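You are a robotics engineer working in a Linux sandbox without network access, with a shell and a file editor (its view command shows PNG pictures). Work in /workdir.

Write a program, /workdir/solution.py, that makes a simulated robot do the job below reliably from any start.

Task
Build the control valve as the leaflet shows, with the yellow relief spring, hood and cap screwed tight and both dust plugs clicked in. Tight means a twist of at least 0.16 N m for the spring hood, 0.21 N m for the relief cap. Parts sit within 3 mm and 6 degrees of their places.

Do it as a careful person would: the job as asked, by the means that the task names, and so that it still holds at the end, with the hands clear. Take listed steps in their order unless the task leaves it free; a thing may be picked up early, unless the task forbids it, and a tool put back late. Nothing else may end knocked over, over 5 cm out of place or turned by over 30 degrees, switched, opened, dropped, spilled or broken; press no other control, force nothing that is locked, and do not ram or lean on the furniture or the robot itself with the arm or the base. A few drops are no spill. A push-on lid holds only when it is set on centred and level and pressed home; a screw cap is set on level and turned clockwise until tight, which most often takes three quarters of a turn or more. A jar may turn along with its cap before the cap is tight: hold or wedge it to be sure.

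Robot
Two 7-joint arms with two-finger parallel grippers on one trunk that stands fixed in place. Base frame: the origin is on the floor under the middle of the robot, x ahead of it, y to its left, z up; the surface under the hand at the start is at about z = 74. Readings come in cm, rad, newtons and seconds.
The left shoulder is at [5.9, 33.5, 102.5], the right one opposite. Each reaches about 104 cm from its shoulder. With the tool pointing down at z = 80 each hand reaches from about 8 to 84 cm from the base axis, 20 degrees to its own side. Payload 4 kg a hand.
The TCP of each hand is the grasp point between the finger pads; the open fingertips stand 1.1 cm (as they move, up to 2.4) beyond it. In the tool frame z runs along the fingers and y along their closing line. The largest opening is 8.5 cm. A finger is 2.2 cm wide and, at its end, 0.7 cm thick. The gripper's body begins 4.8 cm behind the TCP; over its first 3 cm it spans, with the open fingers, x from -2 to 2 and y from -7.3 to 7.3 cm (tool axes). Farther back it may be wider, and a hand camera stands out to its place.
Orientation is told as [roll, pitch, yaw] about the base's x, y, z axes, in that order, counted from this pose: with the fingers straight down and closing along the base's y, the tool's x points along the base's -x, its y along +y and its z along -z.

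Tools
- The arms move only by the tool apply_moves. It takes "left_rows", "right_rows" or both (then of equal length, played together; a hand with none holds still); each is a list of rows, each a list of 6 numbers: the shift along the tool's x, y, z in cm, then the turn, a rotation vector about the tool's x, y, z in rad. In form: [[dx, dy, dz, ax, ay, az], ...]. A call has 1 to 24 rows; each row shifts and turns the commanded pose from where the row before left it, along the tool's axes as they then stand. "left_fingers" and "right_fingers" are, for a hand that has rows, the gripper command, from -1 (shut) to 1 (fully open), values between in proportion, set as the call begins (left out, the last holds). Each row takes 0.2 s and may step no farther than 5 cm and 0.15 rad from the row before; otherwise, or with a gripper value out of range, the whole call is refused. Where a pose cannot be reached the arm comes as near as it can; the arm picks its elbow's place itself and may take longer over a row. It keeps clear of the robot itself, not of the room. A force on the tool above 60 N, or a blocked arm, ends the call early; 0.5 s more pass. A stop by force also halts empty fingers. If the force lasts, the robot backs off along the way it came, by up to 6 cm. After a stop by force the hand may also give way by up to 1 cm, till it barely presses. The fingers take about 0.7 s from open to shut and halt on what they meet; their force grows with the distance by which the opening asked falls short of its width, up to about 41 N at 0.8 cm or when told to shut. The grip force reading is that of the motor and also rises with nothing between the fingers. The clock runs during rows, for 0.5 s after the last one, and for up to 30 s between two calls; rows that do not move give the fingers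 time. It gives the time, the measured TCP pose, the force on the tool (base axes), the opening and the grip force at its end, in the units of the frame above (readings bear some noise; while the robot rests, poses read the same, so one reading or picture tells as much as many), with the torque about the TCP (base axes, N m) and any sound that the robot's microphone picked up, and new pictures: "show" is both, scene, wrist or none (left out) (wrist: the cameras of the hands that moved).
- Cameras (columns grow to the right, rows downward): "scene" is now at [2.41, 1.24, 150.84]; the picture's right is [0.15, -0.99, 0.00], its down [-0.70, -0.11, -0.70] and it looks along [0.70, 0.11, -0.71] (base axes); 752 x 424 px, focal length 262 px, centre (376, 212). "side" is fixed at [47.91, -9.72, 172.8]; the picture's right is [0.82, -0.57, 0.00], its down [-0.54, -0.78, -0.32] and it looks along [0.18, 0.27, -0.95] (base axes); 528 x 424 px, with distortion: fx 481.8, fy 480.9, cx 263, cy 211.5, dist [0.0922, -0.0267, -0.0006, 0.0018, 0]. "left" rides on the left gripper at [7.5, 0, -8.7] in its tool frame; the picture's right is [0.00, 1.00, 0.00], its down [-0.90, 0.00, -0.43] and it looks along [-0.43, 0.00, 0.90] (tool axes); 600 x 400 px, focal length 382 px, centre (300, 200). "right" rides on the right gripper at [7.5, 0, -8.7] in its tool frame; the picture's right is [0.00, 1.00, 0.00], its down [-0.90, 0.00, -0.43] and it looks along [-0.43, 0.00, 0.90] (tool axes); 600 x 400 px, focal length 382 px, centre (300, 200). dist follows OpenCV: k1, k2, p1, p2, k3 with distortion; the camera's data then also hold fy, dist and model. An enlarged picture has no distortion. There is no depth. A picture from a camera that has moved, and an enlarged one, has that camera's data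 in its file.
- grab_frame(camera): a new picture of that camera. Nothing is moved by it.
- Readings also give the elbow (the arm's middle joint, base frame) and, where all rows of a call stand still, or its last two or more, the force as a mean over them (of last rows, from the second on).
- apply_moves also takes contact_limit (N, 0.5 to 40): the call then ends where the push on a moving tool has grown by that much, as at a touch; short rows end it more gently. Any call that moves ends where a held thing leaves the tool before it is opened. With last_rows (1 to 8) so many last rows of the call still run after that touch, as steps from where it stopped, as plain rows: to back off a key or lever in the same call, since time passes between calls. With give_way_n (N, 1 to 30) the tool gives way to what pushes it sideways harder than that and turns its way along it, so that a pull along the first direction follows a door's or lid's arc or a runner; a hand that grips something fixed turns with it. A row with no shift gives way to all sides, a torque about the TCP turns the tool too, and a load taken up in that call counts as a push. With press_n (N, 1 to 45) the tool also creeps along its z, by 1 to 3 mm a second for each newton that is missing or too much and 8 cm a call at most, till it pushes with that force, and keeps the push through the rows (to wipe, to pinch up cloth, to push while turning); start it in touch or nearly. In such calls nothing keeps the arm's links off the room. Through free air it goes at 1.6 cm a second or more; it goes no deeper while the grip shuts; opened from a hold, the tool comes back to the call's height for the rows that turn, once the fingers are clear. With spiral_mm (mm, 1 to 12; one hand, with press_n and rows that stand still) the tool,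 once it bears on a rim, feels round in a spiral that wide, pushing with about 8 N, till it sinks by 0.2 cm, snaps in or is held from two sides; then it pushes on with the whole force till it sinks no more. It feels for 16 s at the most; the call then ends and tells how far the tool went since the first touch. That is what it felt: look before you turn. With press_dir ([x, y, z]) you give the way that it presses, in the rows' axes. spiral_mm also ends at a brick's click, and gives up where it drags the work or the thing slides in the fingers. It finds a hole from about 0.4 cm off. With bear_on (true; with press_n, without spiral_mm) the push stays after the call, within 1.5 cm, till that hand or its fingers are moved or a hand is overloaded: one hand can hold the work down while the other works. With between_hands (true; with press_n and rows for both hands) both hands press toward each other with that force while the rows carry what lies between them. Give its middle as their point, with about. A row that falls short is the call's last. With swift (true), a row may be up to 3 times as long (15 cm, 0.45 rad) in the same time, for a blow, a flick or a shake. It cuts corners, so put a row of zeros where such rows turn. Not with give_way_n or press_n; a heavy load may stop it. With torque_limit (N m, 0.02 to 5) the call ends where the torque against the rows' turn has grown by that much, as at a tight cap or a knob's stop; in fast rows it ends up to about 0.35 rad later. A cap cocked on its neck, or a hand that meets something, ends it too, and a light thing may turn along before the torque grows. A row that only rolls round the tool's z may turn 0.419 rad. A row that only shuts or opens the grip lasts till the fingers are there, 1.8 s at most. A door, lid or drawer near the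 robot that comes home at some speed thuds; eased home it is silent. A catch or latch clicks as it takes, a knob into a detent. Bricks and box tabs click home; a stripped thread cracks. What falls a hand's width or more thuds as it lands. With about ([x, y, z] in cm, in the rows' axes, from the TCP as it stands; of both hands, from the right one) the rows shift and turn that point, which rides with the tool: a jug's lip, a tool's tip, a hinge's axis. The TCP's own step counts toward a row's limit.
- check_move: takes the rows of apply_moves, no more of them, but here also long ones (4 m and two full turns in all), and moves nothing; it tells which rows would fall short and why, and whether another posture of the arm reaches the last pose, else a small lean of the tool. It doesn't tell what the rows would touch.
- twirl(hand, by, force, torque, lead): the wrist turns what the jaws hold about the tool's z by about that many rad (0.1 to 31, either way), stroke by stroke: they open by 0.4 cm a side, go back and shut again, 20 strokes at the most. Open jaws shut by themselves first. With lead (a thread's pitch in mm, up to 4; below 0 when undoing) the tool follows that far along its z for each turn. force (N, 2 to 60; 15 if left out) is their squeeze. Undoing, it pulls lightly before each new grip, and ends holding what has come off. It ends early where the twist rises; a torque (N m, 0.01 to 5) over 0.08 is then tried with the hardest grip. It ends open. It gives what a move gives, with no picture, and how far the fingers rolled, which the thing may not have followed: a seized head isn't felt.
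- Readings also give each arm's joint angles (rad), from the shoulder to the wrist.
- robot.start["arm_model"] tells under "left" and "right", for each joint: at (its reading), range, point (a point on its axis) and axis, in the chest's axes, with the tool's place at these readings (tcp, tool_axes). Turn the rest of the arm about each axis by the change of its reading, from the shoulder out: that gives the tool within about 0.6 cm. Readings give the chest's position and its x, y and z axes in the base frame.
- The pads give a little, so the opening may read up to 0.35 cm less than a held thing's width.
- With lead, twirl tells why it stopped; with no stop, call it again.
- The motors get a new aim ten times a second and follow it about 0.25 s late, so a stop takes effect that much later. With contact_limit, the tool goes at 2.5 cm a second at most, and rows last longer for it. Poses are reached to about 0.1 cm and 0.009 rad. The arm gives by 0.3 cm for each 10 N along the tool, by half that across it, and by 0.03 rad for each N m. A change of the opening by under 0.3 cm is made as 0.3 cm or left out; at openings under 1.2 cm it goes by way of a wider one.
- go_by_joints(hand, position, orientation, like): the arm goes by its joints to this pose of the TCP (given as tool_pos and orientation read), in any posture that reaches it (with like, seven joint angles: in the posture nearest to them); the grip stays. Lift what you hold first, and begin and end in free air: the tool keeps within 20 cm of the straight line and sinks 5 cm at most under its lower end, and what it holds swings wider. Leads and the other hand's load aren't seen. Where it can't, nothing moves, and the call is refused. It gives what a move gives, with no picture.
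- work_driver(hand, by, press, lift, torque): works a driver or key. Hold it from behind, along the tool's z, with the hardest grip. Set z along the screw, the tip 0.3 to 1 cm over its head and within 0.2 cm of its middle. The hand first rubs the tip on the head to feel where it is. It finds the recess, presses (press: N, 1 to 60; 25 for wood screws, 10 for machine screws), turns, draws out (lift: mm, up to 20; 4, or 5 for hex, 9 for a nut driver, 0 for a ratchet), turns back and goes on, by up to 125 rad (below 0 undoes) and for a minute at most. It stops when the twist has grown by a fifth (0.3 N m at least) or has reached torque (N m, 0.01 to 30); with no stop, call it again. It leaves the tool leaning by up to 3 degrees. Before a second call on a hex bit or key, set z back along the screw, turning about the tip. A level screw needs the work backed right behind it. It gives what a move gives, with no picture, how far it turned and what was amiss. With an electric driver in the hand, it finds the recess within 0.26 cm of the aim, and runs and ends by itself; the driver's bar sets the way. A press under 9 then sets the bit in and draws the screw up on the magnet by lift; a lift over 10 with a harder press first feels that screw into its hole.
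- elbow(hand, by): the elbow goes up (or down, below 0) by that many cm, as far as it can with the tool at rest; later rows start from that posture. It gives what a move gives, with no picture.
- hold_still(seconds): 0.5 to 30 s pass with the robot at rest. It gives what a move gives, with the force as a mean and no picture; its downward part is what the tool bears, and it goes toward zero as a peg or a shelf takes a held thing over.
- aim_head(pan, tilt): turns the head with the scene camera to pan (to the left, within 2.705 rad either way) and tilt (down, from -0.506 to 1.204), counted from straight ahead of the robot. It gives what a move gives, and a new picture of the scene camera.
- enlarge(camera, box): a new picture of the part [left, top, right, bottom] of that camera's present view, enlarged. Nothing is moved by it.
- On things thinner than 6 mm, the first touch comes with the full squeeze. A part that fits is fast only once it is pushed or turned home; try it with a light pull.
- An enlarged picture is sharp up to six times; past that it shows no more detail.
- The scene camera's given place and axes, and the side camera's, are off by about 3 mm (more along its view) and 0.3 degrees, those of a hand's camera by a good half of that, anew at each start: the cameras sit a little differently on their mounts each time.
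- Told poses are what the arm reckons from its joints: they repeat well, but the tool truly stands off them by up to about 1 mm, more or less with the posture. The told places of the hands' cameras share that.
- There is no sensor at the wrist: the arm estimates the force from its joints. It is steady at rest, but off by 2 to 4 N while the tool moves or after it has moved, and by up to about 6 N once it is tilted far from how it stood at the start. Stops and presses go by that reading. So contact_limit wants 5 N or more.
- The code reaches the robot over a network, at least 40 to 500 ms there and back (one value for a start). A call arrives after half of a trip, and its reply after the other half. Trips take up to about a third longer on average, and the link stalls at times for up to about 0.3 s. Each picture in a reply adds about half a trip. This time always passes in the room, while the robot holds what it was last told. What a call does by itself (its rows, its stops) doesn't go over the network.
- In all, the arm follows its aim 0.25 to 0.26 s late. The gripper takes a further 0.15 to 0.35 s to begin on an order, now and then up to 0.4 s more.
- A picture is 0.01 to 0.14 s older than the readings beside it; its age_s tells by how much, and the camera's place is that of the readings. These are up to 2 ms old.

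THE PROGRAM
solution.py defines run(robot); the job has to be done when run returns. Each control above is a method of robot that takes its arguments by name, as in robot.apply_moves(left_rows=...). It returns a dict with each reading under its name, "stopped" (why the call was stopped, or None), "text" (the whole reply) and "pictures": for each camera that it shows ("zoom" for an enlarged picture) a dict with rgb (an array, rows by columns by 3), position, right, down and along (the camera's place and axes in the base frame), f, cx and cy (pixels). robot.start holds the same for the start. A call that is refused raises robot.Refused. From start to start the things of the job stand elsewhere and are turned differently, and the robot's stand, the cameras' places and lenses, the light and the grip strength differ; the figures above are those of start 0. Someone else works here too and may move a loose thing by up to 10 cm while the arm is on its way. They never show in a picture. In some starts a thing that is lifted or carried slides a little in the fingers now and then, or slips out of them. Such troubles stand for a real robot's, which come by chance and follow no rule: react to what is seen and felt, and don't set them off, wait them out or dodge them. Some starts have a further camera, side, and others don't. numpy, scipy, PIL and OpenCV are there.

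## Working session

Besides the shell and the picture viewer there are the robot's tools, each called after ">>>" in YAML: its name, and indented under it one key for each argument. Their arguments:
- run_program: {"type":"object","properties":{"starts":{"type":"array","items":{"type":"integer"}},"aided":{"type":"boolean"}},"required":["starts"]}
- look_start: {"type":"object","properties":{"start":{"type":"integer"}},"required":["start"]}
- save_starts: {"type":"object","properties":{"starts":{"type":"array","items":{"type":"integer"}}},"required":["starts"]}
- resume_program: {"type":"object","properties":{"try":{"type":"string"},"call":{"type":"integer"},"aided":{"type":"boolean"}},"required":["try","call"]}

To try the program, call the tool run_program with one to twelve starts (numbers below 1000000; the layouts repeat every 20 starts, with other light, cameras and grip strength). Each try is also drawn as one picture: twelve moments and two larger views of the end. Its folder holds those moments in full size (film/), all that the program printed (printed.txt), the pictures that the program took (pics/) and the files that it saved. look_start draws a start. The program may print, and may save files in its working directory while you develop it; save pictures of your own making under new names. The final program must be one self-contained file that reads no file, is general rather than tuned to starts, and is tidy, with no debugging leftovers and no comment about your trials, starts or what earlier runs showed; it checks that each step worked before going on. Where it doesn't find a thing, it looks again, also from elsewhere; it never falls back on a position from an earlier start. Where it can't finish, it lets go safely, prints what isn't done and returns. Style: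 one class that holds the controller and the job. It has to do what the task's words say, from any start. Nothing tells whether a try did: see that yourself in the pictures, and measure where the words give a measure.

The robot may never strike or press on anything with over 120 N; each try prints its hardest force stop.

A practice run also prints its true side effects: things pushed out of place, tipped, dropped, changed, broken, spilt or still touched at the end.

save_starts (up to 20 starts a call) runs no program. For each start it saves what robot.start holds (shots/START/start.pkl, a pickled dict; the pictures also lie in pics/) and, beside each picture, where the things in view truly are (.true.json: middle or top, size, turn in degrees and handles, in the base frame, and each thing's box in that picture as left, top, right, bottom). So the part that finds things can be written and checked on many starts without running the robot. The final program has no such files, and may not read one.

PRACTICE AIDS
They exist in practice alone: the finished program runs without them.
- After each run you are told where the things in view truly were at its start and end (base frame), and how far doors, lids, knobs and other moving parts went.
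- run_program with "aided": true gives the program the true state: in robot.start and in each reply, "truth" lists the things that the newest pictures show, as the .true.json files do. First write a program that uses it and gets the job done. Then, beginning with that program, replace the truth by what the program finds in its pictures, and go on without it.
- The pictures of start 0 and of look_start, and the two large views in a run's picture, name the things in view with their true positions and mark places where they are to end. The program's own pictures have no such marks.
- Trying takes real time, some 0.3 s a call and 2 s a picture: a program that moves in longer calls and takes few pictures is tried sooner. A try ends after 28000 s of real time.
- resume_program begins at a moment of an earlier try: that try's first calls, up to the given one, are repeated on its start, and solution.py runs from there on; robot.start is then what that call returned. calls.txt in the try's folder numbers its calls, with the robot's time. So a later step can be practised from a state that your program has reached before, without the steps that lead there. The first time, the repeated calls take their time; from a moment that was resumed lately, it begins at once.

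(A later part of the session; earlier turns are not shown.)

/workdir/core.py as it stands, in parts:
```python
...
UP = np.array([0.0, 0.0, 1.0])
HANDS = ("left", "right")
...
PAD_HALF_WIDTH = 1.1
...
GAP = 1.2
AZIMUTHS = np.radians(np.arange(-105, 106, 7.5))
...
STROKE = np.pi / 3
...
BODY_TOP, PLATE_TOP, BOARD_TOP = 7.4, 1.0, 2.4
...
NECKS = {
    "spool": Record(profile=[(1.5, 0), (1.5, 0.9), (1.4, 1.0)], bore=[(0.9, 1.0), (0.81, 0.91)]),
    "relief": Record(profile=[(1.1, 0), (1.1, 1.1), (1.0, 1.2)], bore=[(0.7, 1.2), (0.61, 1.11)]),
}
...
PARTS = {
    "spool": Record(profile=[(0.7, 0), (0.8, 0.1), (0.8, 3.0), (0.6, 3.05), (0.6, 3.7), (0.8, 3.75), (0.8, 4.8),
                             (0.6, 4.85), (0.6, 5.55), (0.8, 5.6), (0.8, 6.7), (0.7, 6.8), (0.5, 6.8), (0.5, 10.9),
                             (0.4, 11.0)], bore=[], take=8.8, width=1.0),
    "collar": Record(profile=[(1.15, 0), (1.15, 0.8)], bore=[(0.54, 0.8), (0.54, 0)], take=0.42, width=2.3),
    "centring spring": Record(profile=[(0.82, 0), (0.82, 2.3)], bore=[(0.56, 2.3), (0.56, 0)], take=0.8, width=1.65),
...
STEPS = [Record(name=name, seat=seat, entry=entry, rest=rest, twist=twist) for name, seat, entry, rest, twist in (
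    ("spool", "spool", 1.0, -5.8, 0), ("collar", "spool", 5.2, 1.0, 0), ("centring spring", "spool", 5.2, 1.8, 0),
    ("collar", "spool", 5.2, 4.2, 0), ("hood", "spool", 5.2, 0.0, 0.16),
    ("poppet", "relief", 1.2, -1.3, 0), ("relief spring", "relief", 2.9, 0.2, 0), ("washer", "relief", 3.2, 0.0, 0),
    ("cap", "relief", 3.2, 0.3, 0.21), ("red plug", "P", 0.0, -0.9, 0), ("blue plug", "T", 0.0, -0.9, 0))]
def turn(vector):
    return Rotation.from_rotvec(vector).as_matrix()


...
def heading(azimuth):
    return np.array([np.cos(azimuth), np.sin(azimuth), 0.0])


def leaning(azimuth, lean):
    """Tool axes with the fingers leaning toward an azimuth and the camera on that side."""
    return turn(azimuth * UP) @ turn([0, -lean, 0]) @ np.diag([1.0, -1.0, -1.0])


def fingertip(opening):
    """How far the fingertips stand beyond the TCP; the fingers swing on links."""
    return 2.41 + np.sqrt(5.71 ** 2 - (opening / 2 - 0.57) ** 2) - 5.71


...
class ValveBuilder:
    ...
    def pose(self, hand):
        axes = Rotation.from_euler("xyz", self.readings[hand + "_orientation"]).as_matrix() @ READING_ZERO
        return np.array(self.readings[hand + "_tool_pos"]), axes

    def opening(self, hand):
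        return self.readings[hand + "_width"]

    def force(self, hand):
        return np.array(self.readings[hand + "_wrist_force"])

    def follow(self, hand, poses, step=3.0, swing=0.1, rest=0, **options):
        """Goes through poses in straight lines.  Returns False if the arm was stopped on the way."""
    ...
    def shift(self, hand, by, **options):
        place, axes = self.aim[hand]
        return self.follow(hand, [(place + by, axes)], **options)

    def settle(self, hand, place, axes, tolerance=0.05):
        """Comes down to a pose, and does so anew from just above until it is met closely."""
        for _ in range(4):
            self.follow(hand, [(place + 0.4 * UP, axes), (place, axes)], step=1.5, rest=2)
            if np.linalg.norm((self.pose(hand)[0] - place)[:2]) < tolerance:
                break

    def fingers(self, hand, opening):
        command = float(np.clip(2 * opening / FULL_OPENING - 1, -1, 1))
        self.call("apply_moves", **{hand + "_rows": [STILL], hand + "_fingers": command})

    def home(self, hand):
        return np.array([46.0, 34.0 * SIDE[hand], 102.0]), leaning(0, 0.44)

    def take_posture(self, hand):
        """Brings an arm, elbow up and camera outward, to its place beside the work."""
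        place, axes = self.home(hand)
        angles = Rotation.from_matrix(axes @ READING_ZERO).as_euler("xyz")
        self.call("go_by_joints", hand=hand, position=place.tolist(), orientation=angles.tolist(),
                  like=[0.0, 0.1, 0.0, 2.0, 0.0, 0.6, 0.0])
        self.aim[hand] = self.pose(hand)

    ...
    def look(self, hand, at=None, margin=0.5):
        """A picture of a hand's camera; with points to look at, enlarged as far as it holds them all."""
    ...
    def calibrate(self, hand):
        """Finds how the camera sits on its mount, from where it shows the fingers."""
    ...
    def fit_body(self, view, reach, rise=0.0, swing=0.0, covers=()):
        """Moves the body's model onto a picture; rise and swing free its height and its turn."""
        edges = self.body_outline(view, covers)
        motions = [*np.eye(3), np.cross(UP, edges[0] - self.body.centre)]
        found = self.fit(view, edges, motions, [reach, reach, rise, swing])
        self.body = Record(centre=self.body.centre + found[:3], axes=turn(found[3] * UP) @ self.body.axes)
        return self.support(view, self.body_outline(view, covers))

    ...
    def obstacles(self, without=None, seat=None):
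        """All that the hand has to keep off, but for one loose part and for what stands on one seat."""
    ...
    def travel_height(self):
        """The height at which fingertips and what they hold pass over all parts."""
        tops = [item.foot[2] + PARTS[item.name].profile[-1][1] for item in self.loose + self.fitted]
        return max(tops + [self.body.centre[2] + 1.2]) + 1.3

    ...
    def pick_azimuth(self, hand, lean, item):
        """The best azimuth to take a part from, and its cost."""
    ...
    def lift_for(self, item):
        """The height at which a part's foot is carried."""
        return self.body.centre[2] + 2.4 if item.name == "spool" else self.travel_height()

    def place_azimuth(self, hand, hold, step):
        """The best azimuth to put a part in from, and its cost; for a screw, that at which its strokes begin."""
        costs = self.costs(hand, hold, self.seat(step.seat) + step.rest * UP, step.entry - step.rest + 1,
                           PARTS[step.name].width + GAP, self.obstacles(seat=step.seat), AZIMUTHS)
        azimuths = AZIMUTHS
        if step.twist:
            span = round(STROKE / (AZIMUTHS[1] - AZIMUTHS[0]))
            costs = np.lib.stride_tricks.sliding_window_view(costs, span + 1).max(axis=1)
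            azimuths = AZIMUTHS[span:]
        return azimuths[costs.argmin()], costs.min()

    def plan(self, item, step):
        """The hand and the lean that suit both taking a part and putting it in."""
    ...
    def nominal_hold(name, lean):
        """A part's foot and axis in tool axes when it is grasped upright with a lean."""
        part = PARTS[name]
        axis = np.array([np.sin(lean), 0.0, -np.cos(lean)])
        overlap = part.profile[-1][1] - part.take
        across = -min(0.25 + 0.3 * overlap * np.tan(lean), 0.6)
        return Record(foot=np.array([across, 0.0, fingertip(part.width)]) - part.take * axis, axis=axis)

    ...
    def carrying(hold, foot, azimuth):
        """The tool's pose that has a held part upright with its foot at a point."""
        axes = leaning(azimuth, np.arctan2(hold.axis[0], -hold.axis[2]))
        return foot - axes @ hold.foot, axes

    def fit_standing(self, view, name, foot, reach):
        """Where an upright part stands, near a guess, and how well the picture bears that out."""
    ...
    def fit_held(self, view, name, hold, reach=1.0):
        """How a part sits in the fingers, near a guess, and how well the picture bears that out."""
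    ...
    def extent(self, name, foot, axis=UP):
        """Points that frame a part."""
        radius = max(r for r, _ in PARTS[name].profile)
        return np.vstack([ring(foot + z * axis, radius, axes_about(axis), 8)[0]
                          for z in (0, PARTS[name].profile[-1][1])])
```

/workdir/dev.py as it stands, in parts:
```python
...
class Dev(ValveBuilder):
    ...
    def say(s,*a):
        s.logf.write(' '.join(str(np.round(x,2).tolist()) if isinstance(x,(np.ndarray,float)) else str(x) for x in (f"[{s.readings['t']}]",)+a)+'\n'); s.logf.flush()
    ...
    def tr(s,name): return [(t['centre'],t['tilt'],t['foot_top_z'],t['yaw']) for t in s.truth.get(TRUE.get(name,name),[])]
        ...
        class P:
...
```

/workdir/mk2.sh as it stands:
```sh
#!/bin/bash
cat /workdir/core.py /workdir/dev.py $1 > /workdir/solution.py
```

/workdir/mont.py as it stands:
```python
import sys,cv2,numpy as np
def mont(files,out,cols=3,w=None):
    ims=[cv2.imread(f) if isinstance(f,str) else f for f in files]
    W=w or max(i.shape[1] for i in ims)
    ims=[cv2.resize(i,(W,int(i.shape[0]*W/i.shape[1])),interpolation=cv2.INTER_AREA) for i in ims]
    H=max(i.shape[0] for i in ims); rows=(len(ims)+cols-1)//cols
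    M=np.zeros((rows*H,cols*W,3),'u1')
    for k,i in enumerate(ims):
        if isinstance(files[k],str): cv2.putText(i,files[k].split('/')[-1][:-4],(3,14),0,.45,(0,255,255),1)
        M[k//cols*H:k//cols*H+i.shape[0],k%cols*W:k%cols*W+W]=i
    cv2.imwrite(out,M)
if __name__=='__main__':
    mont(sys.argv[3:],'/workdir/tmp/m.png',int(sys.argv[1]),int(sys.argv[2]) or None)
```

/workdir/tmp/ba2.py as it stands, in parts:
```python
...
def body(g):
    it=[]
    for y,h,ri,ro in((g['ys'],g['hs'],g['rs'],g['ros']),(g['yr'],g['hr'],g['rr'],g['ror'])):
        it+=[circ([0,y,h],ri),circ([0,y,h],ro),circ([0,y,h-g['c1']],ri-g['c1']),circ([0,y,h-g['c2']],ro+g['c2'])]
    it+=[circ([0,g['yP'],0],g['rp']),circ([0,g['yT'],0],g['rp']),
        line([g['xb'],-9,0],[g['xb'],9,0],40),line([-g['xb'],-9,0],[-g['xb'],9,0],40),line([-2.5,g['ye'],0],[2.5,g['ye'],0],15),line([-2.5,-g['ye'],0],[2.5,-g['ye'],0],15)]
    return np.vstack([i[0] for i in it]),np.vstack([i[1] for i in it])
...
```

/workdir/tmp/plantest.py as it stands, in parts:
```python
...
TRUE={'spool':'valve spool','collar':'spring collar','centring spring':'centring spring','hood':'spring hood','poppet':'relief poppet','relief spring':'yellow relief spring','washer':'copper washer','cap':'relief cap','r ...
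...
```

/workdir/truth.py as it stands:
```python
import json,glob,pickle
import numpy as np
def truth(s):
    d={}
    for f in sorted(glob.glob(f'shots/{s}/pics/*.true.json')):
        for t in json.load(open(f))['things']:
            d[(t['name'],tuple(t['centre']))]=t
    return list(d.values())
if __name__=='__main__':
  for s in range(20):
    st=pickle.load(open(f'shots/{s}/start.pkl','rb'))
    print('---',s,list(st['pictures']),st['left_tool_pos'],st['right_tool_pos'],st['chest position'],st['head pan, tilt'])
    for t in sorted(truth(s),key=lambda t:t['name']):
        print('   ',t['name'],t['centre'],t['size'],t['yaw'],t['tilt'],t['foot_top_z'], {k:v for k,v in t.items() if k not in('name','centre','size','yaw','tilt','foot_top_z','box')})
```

```bash
cd /workdir && sed -n 268,325p core.py; ls start0/pics runs/007_start0 runs/007_start0/film; python truth.py | head -40
```

```text
    def settle(self, hand, place, axes, tolerance=0.05):
        """Comes down to a pose, and does so anew from just above until it is met closely."""
        for _ in range(4):
            self.follow(hand, [(place + 0.4 * UP, axes), (place, axes)], step=1.5, rest=2)
            if np.linalg.norm((self.pose(hand)[0] - place)[:2]) < tolerance:
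                break

    def fingers(self, hand, opening):
        command = float(np.clip(2 * opening / FULL_OPENING - 1, -1, 1))
        self.call("apply_moves", **{hand + "_rows": [STILL], hand + "_fingers": command})

    def home(self, hand):
        return np.array([46.0, 34.0 * SIDE[hand], 102.0]), leaning(0, 0.44)

    def take_posture(self, hand):
        """Brings an arm, elbow up and camera outward, to its place beside the work."""
        place, axes = self.home(hand)
        angles = Rotation.from_matrix(axes @ READING_ZERO).as_euler("xyz")
        self.call("go_by_joints", hand=hand, position=place.tolist(), orientation=angles.tolist(),
                  like=[0.0, 0.1, 0.0, 2.0, 0.0, 0.6, 0.0])
        self.aim[hand] = self.pose(hand)

    def stretch(self, hand, place, axes):
        """The distance from shoulder to wrist at a pose."""
        return np.linalg.norm(place - WRIST_BEHIND_TCP * axes[:, 2] - self.shoulder[hand])

    # ------------------------------------------------------------------ seeing

    def look(self, hand, at=None, margin=0.5):
        """A picture of a hand's camera; with points to look at, enlarged as far as it holds them all."""
        lens = self.lens[hand]
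        zoom = 1
        if at is not None:
            place, axes = self.pose(hand)
            plain = Record(eye=place + axes @ (lens.place + lens.shift), axes=axes @ lens.axes,
                           f=lens.f, centre=lens.size / 2)
            pixels = project(plain, at)
            border = margin * lens.f / np.linalg.norm(at - plain.eye, axis=1).min()
            zoom = min(3, *(lens.size / (np.ptp(pixels, axis=0) + 2 * border)))
        if zoom > 1.1:
            half = lens.size / zoom / 2
            middle = np.clip((pixels.min(axis=0) + pixels.max(axis=0)) / 2, half, lens.size - half)
            reply = self.robot.enlarge(camera=hand, box=np.r_[middle - half, middle + half].round().tolist())
        else:
            reply = self.robot.grab_frame(camera=hand)
        return self.view(hand, next(iter(reply["pictures"].values())))

    def view(self, hand, picture):
        lens = self.lens[hand]
        told = np.column_stack([picture[key] for key in ("right", "down", "along")])
        tool_axes = told @ lens.axes.T
        image = picture["rgb"].astype(np.float32)
        soft = cv2.GaussianBlur(image, (0, 0), 1.0)
        dx, dy = (cv2.Sobel(soft, cv2.CV_32F, *order) / 3.2 for order in ((1, 0), (0, 1)))
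        energy = (dx * dx + dy * dy).sum(axis=2)
        grain = max(4 * np.median(energy), 16)
        direction = np.dstack([(dx * dx - dy * dy).sum(axis=2), 2 * (dx * dy).sum(axis=2)])
runs/007_start0:
calls.txt
film
film.png
log.txt
pics
printed.txt
solution.py
v001.png
v002.png
v003.png
v006.png
v007.png
v010.png
v011.png
v014.png
v015.png
v018.png
v019.png
v022.png
v023.png

runs/007_start0/film:
00_0s.png
01_23s.png
02_36s.png
03_54s.png
04_67s.png
05_87s.png
06_98s.png
07_121s.png
08_136s.png
09_162s.png
10_183s.png
11_214s.png

start0/pics:
000_left.json
000_left.png
000_right.json
000_right.png
000_scene.json
000_scene.png
000_side.json
000_side.png
--- 0 ['scene', 'right', 'left', 'side'] [41.89, 18.92, 109.83] [44.79, -10.59, 106.07] [0.01, 0.02, 102.49] [0.154, 0.791]
    blue dust plug [67.1, -21.0, 77.3] [2.4, 2.4, 1.9] -112.0 0 [76.4, 78.3] {}
    centring spring [72.2, 36.2, 77.6] [1.7, 1.6, 2.4] -66.0 0 [76.4, 78.8] {}
    copper washer [71.1, -10.8, 77.3] [3.1, 3.1, 0.3] -112.0 0 [77.2, 77.5] {}
    green relief spring [75.6, -18.5, 77.9] [1.1, 1.1, 3.0] -112.0 0 [76.4, 79.4] {}
    red dust plug [63.6, 38.5, 77.3] [2.4, 2.4, 1.9] -66.0 0 [76.4, 78.3] {}
    relief cap [69.1, -15.9, 78.2] [2.9, 3.3, 3.7] -112.0 0 [76.4, 80.1] {}
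    relief parts board [72.1, -17.1, 75.9] [17.0, 14.0, 3.8] -112.0 0 [74.0, 77.8] {}
    relief poppet [84.9, 16.8, 76.1] [1.2, 1.2, 4.2] -176.0 0 [74.0, 78.2] {}
    spring collar [68.0, 28.3, 76.8] [2.3, 2.3, 0.8] -66.0 0 [76.4, 77.2] {}
    spring collar [65.8, 33.4, 76.8] [2.3, 2.3, 0.8] -66.0 0 [76.4, 77.2] {}
    spring hood [69.2, 41.0, 79.3] [3.7, 3.7, 5.8] -66.0 0 [76.4, 82.2] {}
    valve spool [74.4, 31.1, 80.0] [1.6, 1.6, 11.0] -66.0 0 [74.5, 85.5] {}
    yellow relief spring [73.6, -23.6, 77.9] [1.1, 1.1, 3.0] -112.0 0 [76.4, 79.4] {}
--- 1 ['scene', 'right', 'left', 'side'] [49.75, 21.81, 101.88] [31.56, -56.51, 107.29] [0.0, -0.0, 102.47] [0.045, 0.745]
    blue dust plug [68.8, -24.9, 77.3] [2.4, 2.4, 1.9] -98.0 0 [76.4, 78.3] {}
    centring spring [73.5, 32.7, 77.6] [1.7, 1.6, 2.4] -79.0 0 [76.4, 78.8] {}
    copper washer [70.4, -14.1, 77.3] [3.1, 3.1, 0.3] -98.0 0 [77.2, 77.5] {}
    red dust plug [65.6, 36.9, 77.3] [2.4, 2.4, 1.9] -79.0 0 [76.4, 78.3] {}
    relief cap [69.6, -19.5, 78.2] [2.9, 3.3, 3.7] -98.0 0 [76.4, 80.1] {}
    relief poppet [84.9, 3.9, 76.1] [1.2, 1.2, 4.2] 92.0 0 [74.0, 78.2] {}
    spool parts board [69.8, 32.0, 75.8] [17.0, 14.0, 3.6] -79.0 0 [74.0, 77.6] {}
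    spring collar [67.6, 26.0, 76.8] [2.3, 2.3, 0.8] -79.0 0 [76.4, 77.2] {}
    spring collar [66.6, 31.4, 76.8] [2.3, 2.3, 0.8] -79.0 0 [76.4, 77.2] {}
    spring hood [71.7, 38.1, 79.3] [3.7, 3.7, 5.8] -79.0 0 [76.4, 82.2] {}
    valve spool [74.5, 27.3, 80.0] [1.6, 1.6, 11.0] -79.0 0 [74.5, 85.5] {}
    yellow relief spring [75.8, -25.9, 77.9] [1.1, 1.1, 3.0] -98.0 0 [76.4, 79.4] {}
--- 2 ['scene', 'right', 'left', 'side'] [51.9, 16.14, 104.04] [47.38, -26.6, 104.39] [-0.02, -0.0, 102.48] [0.031, 0.773]
    blue dust plug [67.4, -33.9, 77.3] [2.4, 2.4, 1.9] -77.0 0 [76.4, 78.3] {}
    centring spring [67.5, 29.6, 77.6] [1.7, 1.6, 2.4] -55.0 0 [76.4, 78.8] {}
    copper washer [64.9, -23.2, 77.3] [3.1, 3.1, 0.3] -77.0 0 [77.2, 77.5] {}
    green relief spring [73.0, -27.0, 77.9] [1.1, 1.1, 3.0] -77.0 0 [76.4, 79.4] {}
    red dust plug [58.5, 30.2, 77.3] [2.4, 2.4, 1.9] -55.0 0 [76.4, 78.3] {}
    relief cap [66.1, -28.6, 78.2] [2.9, 3.3, 3.7] -77.0 0 [76.4, 80.1] {}
    relief parts board [69.3, -27.9, 75.9] [17.0, 14.0, 3.8] -77.0 0 [74.0, 77.8] {}
    relief poppet [77.8, 5.7, 76.1] [1.2, 1.2, 4.2] 153.0 0 [74.0, 78.2] {}
    spool parts board [64.4, 27.4, 75.8] [17.0, 14.0, 3.6] -55.0 0 [74.0, 77.6] {}
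    spring collar [65.0, 21.1, 76.8] [2.3, 2.3, 0.8] -55.0 0 [76.4, 77.2] {}
    spring collar [61.8, 25.6, 76.8] [2.3, 2.3, 0.8] -55.0 0 [76.4, 77.2] {}
    spring hood [63.6, 33.7, 79.3] [3.7, 3.7, 5.8] -55.0 0 [76.4, 82.2] {}Traceback (most recent call last):
  File "/workdir/truth.py", line 14, in <module>
    print('   ',t['name'],t['centre'],t['size'],t['yaw'],t['tilt'],t['foot_top_z'], {k:v for k,v in t.items() if k not in('name','centre','size','yaw','tilt','foot_top_z','box')})
    ~~~~~^^^^^^^^^^^^^^^^^^^^^^^^^^^^^^^^^^^^^^^^^^^^^^^^^^^^^^^^^^^^^^^^^^^^^^^^^^^^^^^^^^^^^^^^^^^^^^^^^^^^^^^^^^^^^^^^^^^^^^^^^^^^^^^^^^^^^^^^^^^^^^^^^^^^^^^^^^^^^^^^^^^^^^^^^^
BrokenPipeError: [Errno 32] Broken pipe
```

View /workdir/start0/pics/000_scene.png

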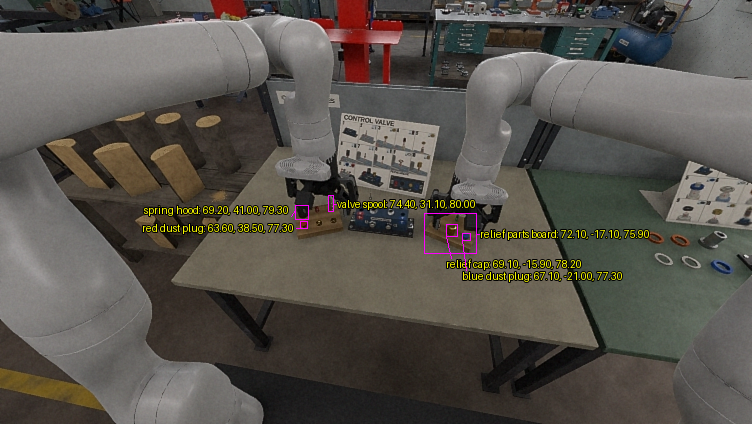

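```bash
cd /workdir && ls runs/003_start0/pics runs/004_start0/pics runs/002_start0/pics tmp | head -150; cat runs/007_start0/log.txt | head -60
```

```text
runs/002_start0/pics:
000_left.json
000_left.png
000_right.json
000_right.png
000_scene.json
000_scene.png
000_side.json
000_side.png
001_zoom.json
001_zoom.png
002_zoom.json
002_zoom.png
003_zoom.json
003_zoom.png
004_zoom.json
004_zoom.png
005_zoom.json
005_zoom.png
006_zoom.json
006_zoom.png
007_zoom.json
007_zoom.png

runs/003_start0/pics:
000_left.json
000_left.png
000_right.json
000_right.png
000_scene.json
000_scene.png
000_side.json
000_side.png
005_scene.json
005_scene.png
006_side.json
006_side.png
007_left.json
007_left.png
008_right.json
008_right.png
010_left.json
010_left.png
013_left.json
013_left.png
014_zoom.json
014_zoom.png
016_left.json
016_left.png
017_zoom.json
017_zoom.png
019_left.json
019_left.png
022_right.json
022_right.png
025_right.json
025_right.png
027_right.json
027_right.png
029_right.json
029_right.png

runs/004_start0/pics:
000_left.json
000_left.png
000_right.json
000_right.png
000_scene.json
000_scene.png
000_side.json
000_side.png
002_left.json
002_left.png
003_zoom.json
003_zoom.png
004_zoom.json
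004_zoom.png
005_zoom.json
005_zoom.png
006_zoom.json
006_zoom.png
007_zoom.json
007_zoom.png
008_zoom.json
008_zoom.png
012_left.json
012_left.png
013_zoom.json
013_zoom.png
014_zoom.json
014_zoom.png
015_zoom.json
015_zoom.png
016_zoom.json
016_zoom.png
017_zoom.json
017_zoom.png
022_right.json
022_right.png
023_zoom.json
023_zoom.png
024_zoom.json
024_zoom.png
025_zoom.json
025_zoom.png
026_zoom.json
026_zoom.png
031_left.json
031_left.png
032_zoom.json
032_zoom.png
033_zoom.json
033_zoom.png
037_left.json
037_left.png
038_zoom.json
038_zoom.png

tmp:
ba.py
ba2.py
body_rough.py
fing.py
grip.py
m.png
m1.png
mount.py
ortho.png
plantest.py
prof.py
scenes0.png
scenes1.png
tri.py
[17.4] calib True [0.13, -0.26, 0.03] 0.02
[19.2] calib True [-0.02, -0.07, -0.19] 0.02
[23.0] body 0.98 0.98 [70.96, 9.97, 81.38] [1.0, -0.0, 0.0]
[33.2]    ! apply_moves stopped in row 12 (left hand): the force on the tool changed by as much as was asked; the commanded pose now lies on the row's line, as far along as t []
[33.2] touch spool 81.37 [-0.6, 0.5, 1.7]
[38.9]    ! apply_moves stopped in row 13 (left hand): the force on the tool changed by as much as was asked; the commanded pose now lies on the row's line, as far along as t []
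[38.9] touch spool 82.36 [-2.7, -0.1, 1.9]
[44.8]    ! apply_moves stopped in row 13 (left hand): the force on the tool changed by as much as was asked; the commanded pose now lies on the row's line, as far along as t []
[44.8] touch relief 82.55 [-1.4, -1.7, 3.1]
[57.5] == spool found [74.37, 31.09, 74.5] true [([74.4, 31.1, 80.0], 0, [74.5, 85.5], -66.0)] 0.91
[62.2] grip 0.99 41.4 [-2.4, -0.7, 1.8] [0.01, 0.02, -0.02]
[66.9] held [-0.01, -0.01, 0.06] pitch 0.01 0.85 body [0.03, -0.01, 0.0] 0.95 est foot [67.61, 14.17, 83.35] [([67.6, 14.2, 88.9], 0, [83.4, 94.4], -82.0)]
[74.5] above [-0.04, 0.04, -0.01] [-0.8, 0.8, -2.3]
[86.7]    ! apply_moves stopped in row 17 (left hand): the force on the tool changed by as much as was asked; the commanded pose now lies on the row's line, as far along as t []
[86.7] insert False foot [0.01, 0.05, -5.83] [1.1, -0.9, 1.2]
[90.3] after [([71.0, 13.2, 81.1], 0, [75.6, 86.6], -81.0)]
[97.1] == collar found [67.95, 28.3, 76.4] true [([68.0, 28.3, 76.8], 0, [76.4, 77.2], -66.0), ([65.8, 33.4, 76.8], 0, [76.4, 77.2], -66.0)] 0.92
[101.2] grip 2.29 40.4 [-0.5, 0.0, -0.6] [0.06, -0.0, -0.02]
[105.8] held [-0.13, -0.0, 0.12] pitch 1.2 0.96 body [-0.03, 0.02, 0.0] 0.94 est foot [67.49, 14.22, 87.34] [([67.6, 14.2, 87.9], 0, [87.5, 88.3], -79.0), ([65.8, 33.4, 76.8], 0, [76.4, 77.2], -66.0)]
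[105.8]    using nominal pitch
[110.5] above [-0.03, 0.02, -0.05] [-0.5, -2.1, 0.2]
[118.3] insert True foot [-0.03, 0.04, 1.09] [1.5, -1.1, 2.4]
[121.8] after [([71.0, 13.2, 82.8], 0, [82.4, 83.2], -78.0), ([65.8, 33.4, 76.8], 0, [76.4, 77.2], -66.0)]
[128.8] == centring spring found [72.19, 36.17, 76.4] true [([72.2, 36.2, 77.6], 0, [76.4, 78.8], -66.0)] 0.92
[137.4] grip 1.59 40.6 [-1.8, -1.6, 36.7] [0.44, 0.17, 1.17]
[142.5] held [-0.55, 0.05, 0.38] pitch 3.35 0.84 body [0.02, 0.03, 0.0] 0.83 est foot [66.69, 14.76, 85.43] [([66.6, 14.8, 86.0], 4, [84.7, 87.3], -89.0)]
[142.5]    using nominal pitch
[149.9] above [0.09, -0.05, 0.14] [-6.8, 2.8, 5.5]
[152.7]    ! apply_moves stopped in row 10 (left hand): the force on the tool changed by as much as was asked; the commanded pose now lies on the row's line, as far along as t []
[152.7] insert False foot [0.14, -0.15, 4.85] [-2.4, -0.3, 0.4]
[154.0]    ! apply_moves  ['heard: thud']
[156.3] after [([48.4, 2.4, 74.8], 90, [73.7, 76.0], -55.0)]
[164.6] == collar found [64.74, 33.52, 76.4] true [([71.0, 13.2, 82.8], 0, [82.4, 83.2], -76.0), ([64.8, 33.5, 76.8], 0, [76.4, 77.2], -67.0)] 0.93
[168.6] grip 2.29 40.8 [-0.3, 0.8, 2.1] [0.03, -0.02, 0.03]
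[173.5] held [-0.1, -0.0, 0.17] pitch 1.07 0.93 body [-0.01, -0.04, 0.0] 0.8 est foot [67.48, 14.22, 87.5] [([71.0, 13.2, 82.8], 0, [82.4, 83.2], -76.0), ([67.5, 14.2, 88.0], 0, [87.6, 88.5], -85.0)]
[176.5] above [0.01, 0.02, 0.01] [-1.0, 0.0, 1.4]
[179.3] insert True foot [-0.04, 0.06, 4.14] [-0.3, -0.1, -0.4]
[182.8] after [([71.0, 13.2, 82.8], 0, [82.4, 83.2], -77.0), ([71.0, 13.2, 83.6], 0, [83.2, 84.0], -91.0)]
[189.7] == hood found [67.74, 41.33, 76.4] true [([67.7, 41.3, 79.3], 0, [76.4, 82.2], -65.0)] 0.56
[194.8] grip 3.65 40.9 [-0.5, -2.3, 2.7] [0.02, -0.01, 0.0]
[200.1] held [-0.13, -0.0, 0.16] pitch -0.28 0.87 body [-0.0, 0.01, 0.0] 0.83 est foot [67.44, 14.21, 87.55] [([67.5, 14.2, 90.6], 0, [87.7, 93.5], -90.0)]
[204.7] above [0.03, -0.01, -0.04] [-0.8, -1.0, 0.7]
[213.7]    ! apply_moves stopped in row 18 (left hand): the force on the tool changed by as much as was asked; the commanded pose now lies on the row's line, as far along as t []
[213.7] insert False foot [0.0, 0.05, 0.44] [-0.4, -1.8, 2.9]
```

```bash
cd /workdir && python mont.py 2 752 runs/002_start0/pics/00[1-6]_zoom.png
```

```text
(no output)
```

View /workdir/tmp/m.png

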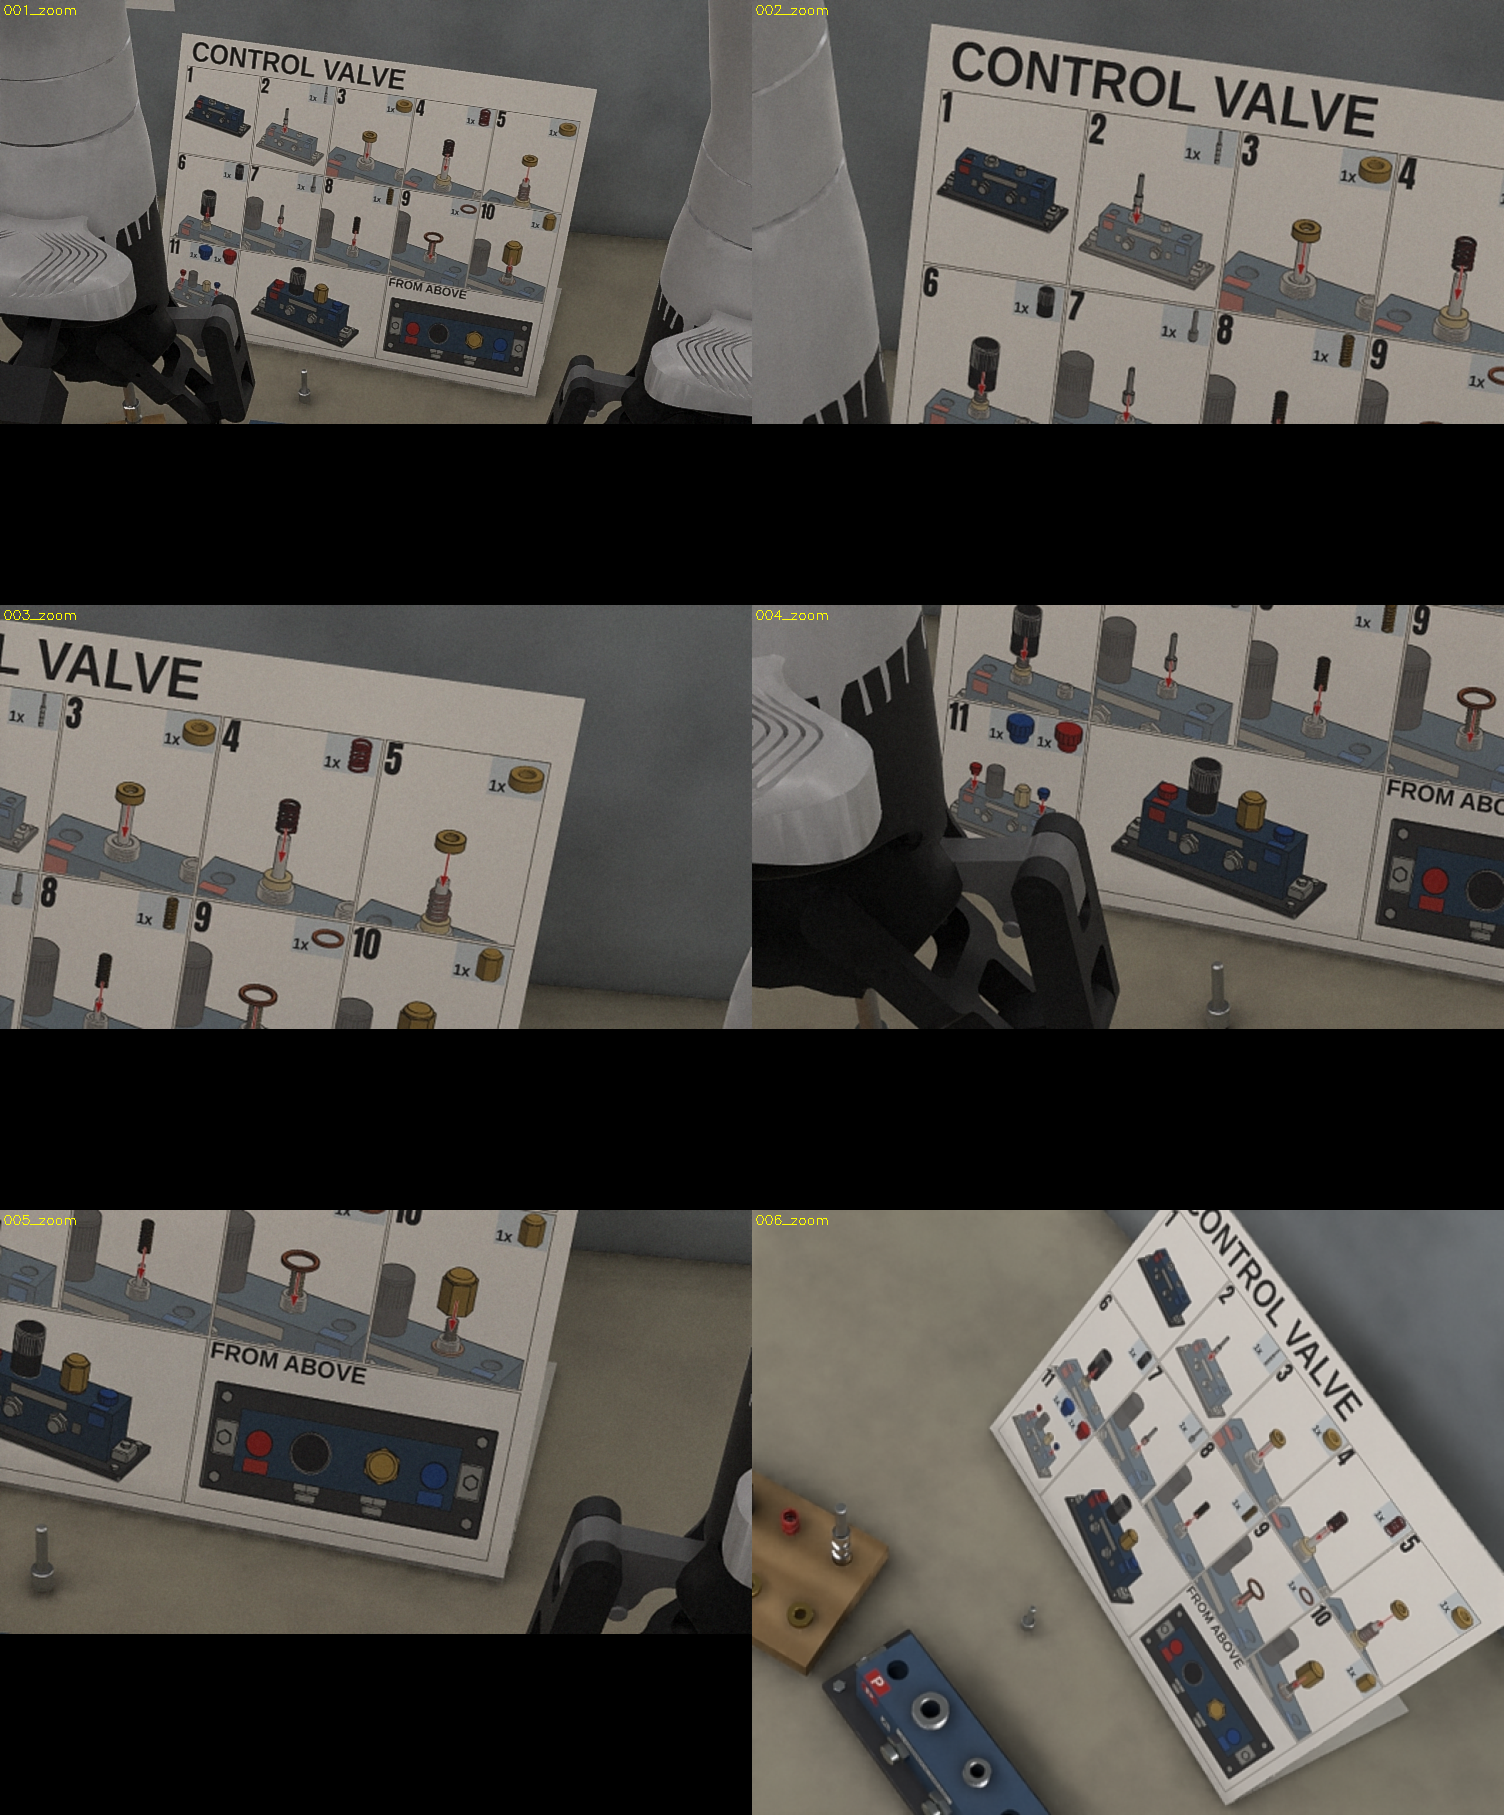

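```bash
cd /workdir && python - <<'EOF'
s=open('core.py').read()
s=s.replace('''("washer", "relief", 3.2, 0.0, 0),''','''("washer", "relief", 3.2, 0.0, 0),''')
s=s.replace('''def fingertip(opening):''','''def attitude(axes):
    """The azimuth and the lean of tool axes."""
    azimuth = np.arctan2(axes[0, 1], -axes[1, 1])
    return azimuth, np.arctan2(axes[:, 2] @ heading(azimuth), -axes[2, 2])


def height_of(name):
    return PARTS[name].profile[-1][1]


def fingertip(opening):''')
s=s.replace('''        costs = self.costs(hand, hold, self.seat(step.seat) + step.rest * UP, step.entry - step.rest + 1,
                           PARTS[step.name].width + GAP, self.obstacles(seat=step.seat), AZIMUTHS)''','''        depth = self.deepest(hold, step)
        costs = self.costs(hand, hold, self.seat(step.seat) + depth * UP, step.entry - depth + 1,
                           PARTS[step.name].width + GAP, self.obstacles(seat=step.seat), AZIMUTHS)''')
s=s.replace('''    def place_azimuth(self, hand, hold, step):''','''    def deepest(self, hold, step):
        """How low a held part can be brought before the fingertips would meet the body or its neck."""
        part = PARTS[step.name]
        corners = np.array([[x, 0, fingertip(part.width)] for x in (-PAD_HALF_WIDTH, PAD_HALF_WIDTH)])
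        neck = NECKS.get(step.seat)
        floor = neck.profile[-1][1] if neck and part.width < 2 * neck.profile[0][0] else 0.0
        return max(step.rest, floor + 0.15 - ((corners - hold.foot) @ hold.axis).min())

    def place_azimuth(self, hand, hold, step):''')
s+='''
    # ------------------------------------------------------------------ the steps

    def travel(self, hand, place, axes, hang=3.2, **options):
        """Goes up, over and down to a pose; hang is how far the hand or its load reaches below the TCP."""
        here, now = self.aim[hand]
        level = max(self.travel_height() + hang, place[2])
        start, end = np.r_[here[:2], max(here[2], level), attitude(now)], np.r_[place[:2], level, attitude(axes)]
        way = np.linspace(start, end, 2 + int(abs(end[3] - start[3]) / 0.5))
        poses = [(start[:3], now)] + [(point[:3], leaning(*point[3:])) for point in way[1:]] + [(place, axes)]
        return self.follow(hand, poses, **options)

    def park(self, hand):
        if np.linalg.norm(self.aim[hand][0] - self.home(hand)[0]) > 1:
            self.travel(hand, *self.home(hand))

    def holds(self, hand, name):
        return abs(self.opening(hand) - PARTS[name].width) < 0.3

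    def pick(self, hand, lean, item):
        """Takes a part.  Returns how it sits in the fingers, or None."""
        part = PARTS[item.name]
        azimuth = self.pick_azimuth(hand, lean, item)[0]
        hold = self.nominal_hold(item.name, lean)
        over = (height_of(item.name) - part.take + 1.5) * UP
        self.fingers(hand, part.width + GAP)
        self.travel(hand, *self.carrying(hold, item.foot + over, azimuth), rest=2)
        view = self.look(hand, self.extent(item.name, item.foot), 1.0)
        foot, borne = self.fit_standing(view, item.name, item.foot, 0.8)
        self.note("pick", item.name, hand, lean, np.degrees(azimuth), foot, foot - item.foot, borne)
        if borne < 0.45:
            return None
        item.foot = foot
        place, axes = self.carrying(hold, foot, azimuth)
        self.follow(hand, [(place + over, axes)])
        if not self.follow(hand, [(place + 0.4 * UP, axes)], step=0.5, contact_limit=9):
            self.follow(hand, [(place + over, axes)])
            return None
        self.settle(hand, place, axes, 0.08)
        tool, axes = self.pose(hand)
        self.fingers(hand, 0)
        self.note("grip", self.opening(hand), self.force(hand), tool - place)
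        if not self.holds(hand, item.name):
            self.fingers(hand, part.width + GAP)
            self.shift(hand, over)
            return None
        hold = Record(foot=axes.T @ (foot - tool) * [1, 0, 1], axis=hold.axis)
        self.loose = [other for other in self.loose if other is not item]
        self.shift(hand, 2.2 * UP, step=0.6)
        return hold

    def hang(self, hold):
        return max(3.2, -hold.foot @ hold.axis)

    def check_hold(self, hand, view, name, hold):
        """The hold as a picture shows it; None if the part isn't there."""
        seen, borne = self.fit_held(view, name, hold)
        pitch = np.arctan2(np.cross(hold.axis, seen.axis)[1], hold.axis @ seen.axis)
        self.note("held", name, seen.foot - hold.foot, np.degrees(pitch), borne, self.opening(hand))
        if borne < 0.45 or not self.holds(hand, name):
            return None
        if abs(pitch) < 0.04 and name != "spool":
            middle = height_of(name) / 2
            seen = Record(foot=seen.foot + middle * (seen.axis - hold.axis), axis=hold.axis)
        return seen

    def covers(self):
        return [(PARTS[item.name], item.foot, UP) for item in self.fitted]

    def insert(self, hand, hold, step):
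        """Brings a held part to its seat and lowers it there.  Returns its hold, or None."""
        name = step.name
        azimuth = self.place_azimuth(hand, hold, step)[0]
        level = self.lift_for(step)
        before = np.r_[self.seat(step.seat)[:2], level] - 3.5 * heading(azimuth)
        self.travel(hand, *self.carrying(hold, before, azimuth), hang=self.hang(hold) + level - self.travel_height(),
                    rest=2)
        view = self.look(hand)
        hold = self.check_hold(hand, view, name, hold)
        if hold is None:
            return None
        held = PARTS[name], view.tool + view.tool_axes @ hold.foot, view.tool_axes @ hold.axis
        old = self.body.centre
        self.note("body", self.fit_body(view, 0.3, covers=self.covers() + [held]), self.body.centre - old, np.degrees(azimuth))
        seat = self.seat(step.seat)
        depth = self.deepest(hold, step)
        self.follow(hand, [self.carrying(hold, np.r_[seat[:2], level], azimuth),
                           self.carrying(hold, seat + (step.entry + 0.7) * UP, azimuth)], rest=2)
        for attempt in range(5):
            place, axes = self.pose(hand)
            view = self.look(hand, self.extent(name, place + axes @ hold.foot, axes @ hold.axis), 0.8)
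            hold = self.check_hold(hand, view, name, hold)
            if hold is None:
                return None
            self.settle(hand, *self.carrying(hold, seat + (step.entry + 0.3) * UP, azimuth))
            self.follow(hand, [self.carrying(hold, seat + (depth - 0.05) * UP, azimuth)], step=0.2, contact_limit=7, rest=1)
            place, axes = self.pose(hand)
            foot = place + axes @ hold.foot - seat
            self.note("inserted", name, foot, depth, self.force(hand))
            if foot[2] < depth + (0.9 if step.twist or "plug" in name else 0.35):
                return hold
            self.follow(hand, [self.carrying(hold, seat + (step.entry + 0.7) * UP, azimuth)], step=0.5, rest=2)
        return None

    def let_go(self, hand, step):
        self.fingers(hand, PARTS[step.name].width + GAP)
        self.fitted.append(Record(name=step.name, seat=step.seat, foot=self.seat(step.seat) + step.rest * UP))
        place = self.aim[hand][0]
        self.shift(hand, max(self.travel_height() + 3.2 - place[2], 1.0) * UP, step=1.5, rest=1)
'''
open('core.py','w').write(s)

d=open('dev.py').read()
d+='''
    def note(s,*a):
        extra=()
        if a[0] in('pick','held','inserted'): extra=('  T',s.tr(a[1]))
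        s.say(*a,*extra)
    def truth_survey(s):
        for h,y in(('left',32),('left',5),('right',-22)):
            s.fingers(h,0)
            if h=='right': s.park('left')
            s.follow(h,[(np.array([66.,y,102.]),leaning(0,.44))],rest=2); v=s.look(h); s.views.append(v)
            if y==5:
                im=v.soft; m=((im[...,2]>1.35*im[...,0])&(im[...,2]>1.12*im[...,1])).astype('u1'); m=cv2.morphologyEx(m,cv2.MORPH_CLOSE,np.ones((7,7)))
                n,l,st,c=cv2.connectedComponentsWithStats(m); k=1+st[1:,4].argmax(); px=np.argwhere(l==k)[:,::-1]
                r=np.c_[(px-v.centre)/v.f,np.ones(len(px))]@v.axes.T; P=v.eye+r*((81.4-v.eye[2])/r[:,2:])
                c=cv2.minAreaRect(P[:,:2].astype('f4'))[0]
                s.body=Record(centre=np.r_[c,81.4],axes=np.eye(3)); s.say('rough body',np.array(c))
                s.follow(h,[(np.array([c[0]-3,c[1],92.]),leaning(0,.44))],rest=2)
                v=s.look(h); s.say('body',s.fit_body(v,1.5,.6,.05),s.fit_body(v,.1,.2,.01),s.body.centre,s.body.axes[0])
                s.table=s.body.centre[2]-BODY_TOP
                s.follow(h,[(np.array([66.,y,102.]),leaning(0,.44))])
        s.park('right')
        s.from_truth()
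    def from_truth(s):
        INV={v:k for k,v in TRUE.items()}; INV['green relief spring']='relief spring'
        s.loose=[]; s.boards=[]
        for n,ts in s.truth.items():
            for t in ts:
                if n in INV:
                    if t['foot_top_z'][1]>81.5 and abs(t['centre'][0]-s.body.centre[0])<1 and abs(t['centre'][1]-s.body.centre[1])<9: continue
                    s.loose.append(Record(name=INV[n],foot=np.r_[t['centre'][:2],t['foot_top_z'][0]],flats=np.radians((t['yaw']+90+30)%60-30),green='green' in n))
                elif 'board' in n: s.boards.append(Record(centre=np.array(t['centre']),axes=turn(np.radians(t['yaw']+90)*UP)))
        s.say('loose',[(i.name,i.foot.tolist()) for i in s.loose],len(s.boards))
    def moment(s,h,about):
        p=s.pose(h)[0]; M=np.array(s.readings[h+'_moment']); return M[2]+np.cross((p-about)/100,s.force(h))[2]
    def fetch(s,step):
        for k in range(3):
            its=[i for i in s.loose if i.name==step.name and not i.green]
            if not its: s.say('NOT FOUND',step.name); return None
            c,h,l=s.plan(its[0],step)
            s.say('==',step.name,c,h,l)
            if not np.isfinite(c): return None
            s.park([o for o in HANDS if o!=h][0])
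            hold=s.pick(h,l,its[0])
            if hold is not None: break
            s.travel(h,np.r_[s.aim[h][0][:2]-[4,0],100.],leaning(0,.5),rest=1); s.look(h); s.from_truth()
        else: return None
        hold=s.insert(h,hold,step)
        if hold is None: s.look(h); s.say('FAILED',step.name,s.tr(step.name)); return None
        return h,hold
'''
open('dev.py','w').write(d)
EOF
cat > exp/e6.py <<'EOF'
def run(robot):
    s=Dev(robot)
    for h in HANDS: s.take_posture(h)
    for h in HANDS: s.say('calib',s.calibrate(h),s.lens[h].shift,s.lens[h].roll*10)
    s.truth_survey()
    for step in STEPS[:5]:
        r=s.fetch(step)
        if r is None: return
        h,hold=r
        if step.twist: break
        s.let_go(h,step); s.look(h); s.say('after',s.tr(step.name))
    s.say('HOLD',h,hold.foot.tolist(),hold.axis.tolist(),s.body.centre.tolist(),s.body.axes.tolist())
    seat=s.seat('spool'); az,lean=attitude(s.aim[h][1])
    for k in range(14):
        p,R=s.aim[h]
        down=R.T@-UP
        poses=[(seat+turn(-a*UP)@(p-seat),turn(-a*UP)@R) for a in np.linspace(0,STROKE,13)[1:]]
        m0=s.moment(h,seat)
        ok=s.follow(h,poses,swing=.1,torque_limit=.45,rest=2,**(dict(press_n=5,press_dir=down.tolist()) if k<3 else {}))
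        q,Q=s.pose(h); s.say('stroke',k,ok,np.degrees(attitude(Q)[0]-attitude(R)[0]),'foot',q+Q@hold.foot-seat,'F',s.force(h),'Mz',m0,s.moment(h,seat))
        s.fingers(h,3.7+GAP); s.say('   open F',s.force(h),s.moment(h,seat))
        s.look(h); s.say('   T',s.tr('hood'))
        a1=attitude(Q)[0]; f=np.r_[seat[:2],(q+Q@hold.foot)[2]]
        s.follow(h,[s.carrying(hold,f,a) for a in np.linspace(a1,az,5)[1:]],swing=.14,rest=1)
        s.say('   back F',s.force(h),s.moment(h,seat)); s.fingers(h,0); s.say('   shut F',s.force(h),s.moment(h,seat),s.opening(h))
    s.let_go(h,step)
EOF
./mk2.sh exp/e6.py; python tmp/plantest.py
```

```text
0 l33/0/-15 l33/-7/-15 l33/82/-15 l33/22/-15 l33/7/15 l50/-15/22 r33/7/38 r33/68/45 r60/38/82 l33/7/-82 r33/15/75 2
1 l33/-7/-22 l33/-22/-22 l33/68/-22 l33/7/-22 l33/7/7 r70/38/30 r33/7/38 r25/75/45 r50/52/90 l33/0/-82 r33/7/75 2
2 l33/-7/-22 l33/-15/-22 l25/-45/-22 l33/7/-22 l33/0/7 XXXX r33/0/38 r33/-45/45 r41/-47/90 l33/0/-82 r33/0/75 2
3 l33/-7/-22 l33/-15/-22 l33/90/-22(2) r41/60/30 l41/0/7 r33/7/38 r33/0/38 r33/68/45 r60/38/82 l41/-7/-75 r41/0/75 2
4 l33/-7/-22 l33/-7/-22 l25/-53/-22 l33/0/-22 l33/0/7 r33/30/38 r33/7/38 r25/68/45 r50/47/90 l33/0/-82 r33/15/75 2
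5 l33/-7/-22 l25/-22/-22 l33/68/-22 l33/0/-22 l33/7/7 r33/38/38 r33/7/38 r33/-38/45 r50/-41/90 l33/7/-82 r33/0/75 2
6 l33/-7/-22 l33/-15/-22 l33/82/-22 r50/53/30 l33/0/7 r33/15/38 r33/0/38 r33/-53/45 r50/60/90 l33/0/-82 r33/0/75 2
7 l33/-15/-22 r33/45/30 r41/45/30 r33/53/30 l33/-7/7 r33/7/38 r33/7/38 l50/-53/30 r50/61/90 l33/-7/-82 r33/7/75 2
8 l33/0/-22 l33/-15/-22 l33/75/-22 l33/15/-22 l33/7/7 r33/53/38(3) r33/7/38 l25/-60/-82 r50/59/90 l33/7/-82 r33/7/75 2
9 l33/-7/-22 l33/-15/-22 l33/68/-22 l33/15/-22 l33/7/7 r80/90/30(7) r33/7/38 r25/75/45 r50/54/90 l33/7/-82 r33/7/75 2
10 l33/0/-15 l33/7/-15 l33/30/-15 l33/7/-15 l33/7/15 r50/15/38 r41/15/38 l41/-53/38 r60/62/82 l33/15/-82 r41/15/75 2
11 l33/-7/-22 l33/15/-22 l33/53/-22 l33/22/-22 l33/0/7 r33/30/38 r33/7/38 r25/82/45 r50/58/90 l33/0/-82 r33/7/75 2
12 l33/-7/-22 l25/-22/-22 l33/68/-22 l33/38/-22 l33/7/7 r41/38/30 r33/0/38 r25/45/45 r50/20/90 l33/7/-82 r33/7/75 2
13 l33/0/-22 l33/-7/-22 l25/-45/-22 l41/0/-22 l33/0/7 r33/22/38 r33/7/38 r33/75/45 r50/48/90 l33/0/-82 r33/7/75 2
14 l33/0/-15 l33/-7/-15 l33/82/-15 l33/22/-15 l33/15/15 r50/30/38 r33/15/38 r33/-30/45 r60/-36/82 l33/7/-82 r33/7/75 2
15 l33/0/-15 l33/15/-15 l33/45/-15 l33/15/-15 l33/7/15 r41/7/38 r41/15/38 r33/75/45 r60/44/82 l33/15/-82 r41/22/75 2
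16 l33/-7/-22 l25/-22/-22 l33/68/-22 l33/7/-22 l33/7/7 l25/-22/-75(3) r33/7/38 r33/68/45 r50/40/90 l33/0/-82 r33/7/75 2
17 l33/0/-15 l25/-15/-15 l33/68/-15 l33/7/-15 l33/15/15 l41/-7/30 r41/7/38 l41/-68/38 r60/51/82 l33/15/-82 r41/15/75 2
18 l33/-7/-15 l25/-22/-15 l33/60/-15 l33/0/-15 l33/7/15 r50/15/30 r33/7/38 r33/82/45 r60/58/82 l33/7/-82 r33/7/75 2
19 l33/0/-15 l33/-15/-15 l33/75/-15 l33/15/-15 l33/7/15 XXXX r33/7/38 r33/82/45 r60/51/82 l33/7/-82 r33/15/75 2
```

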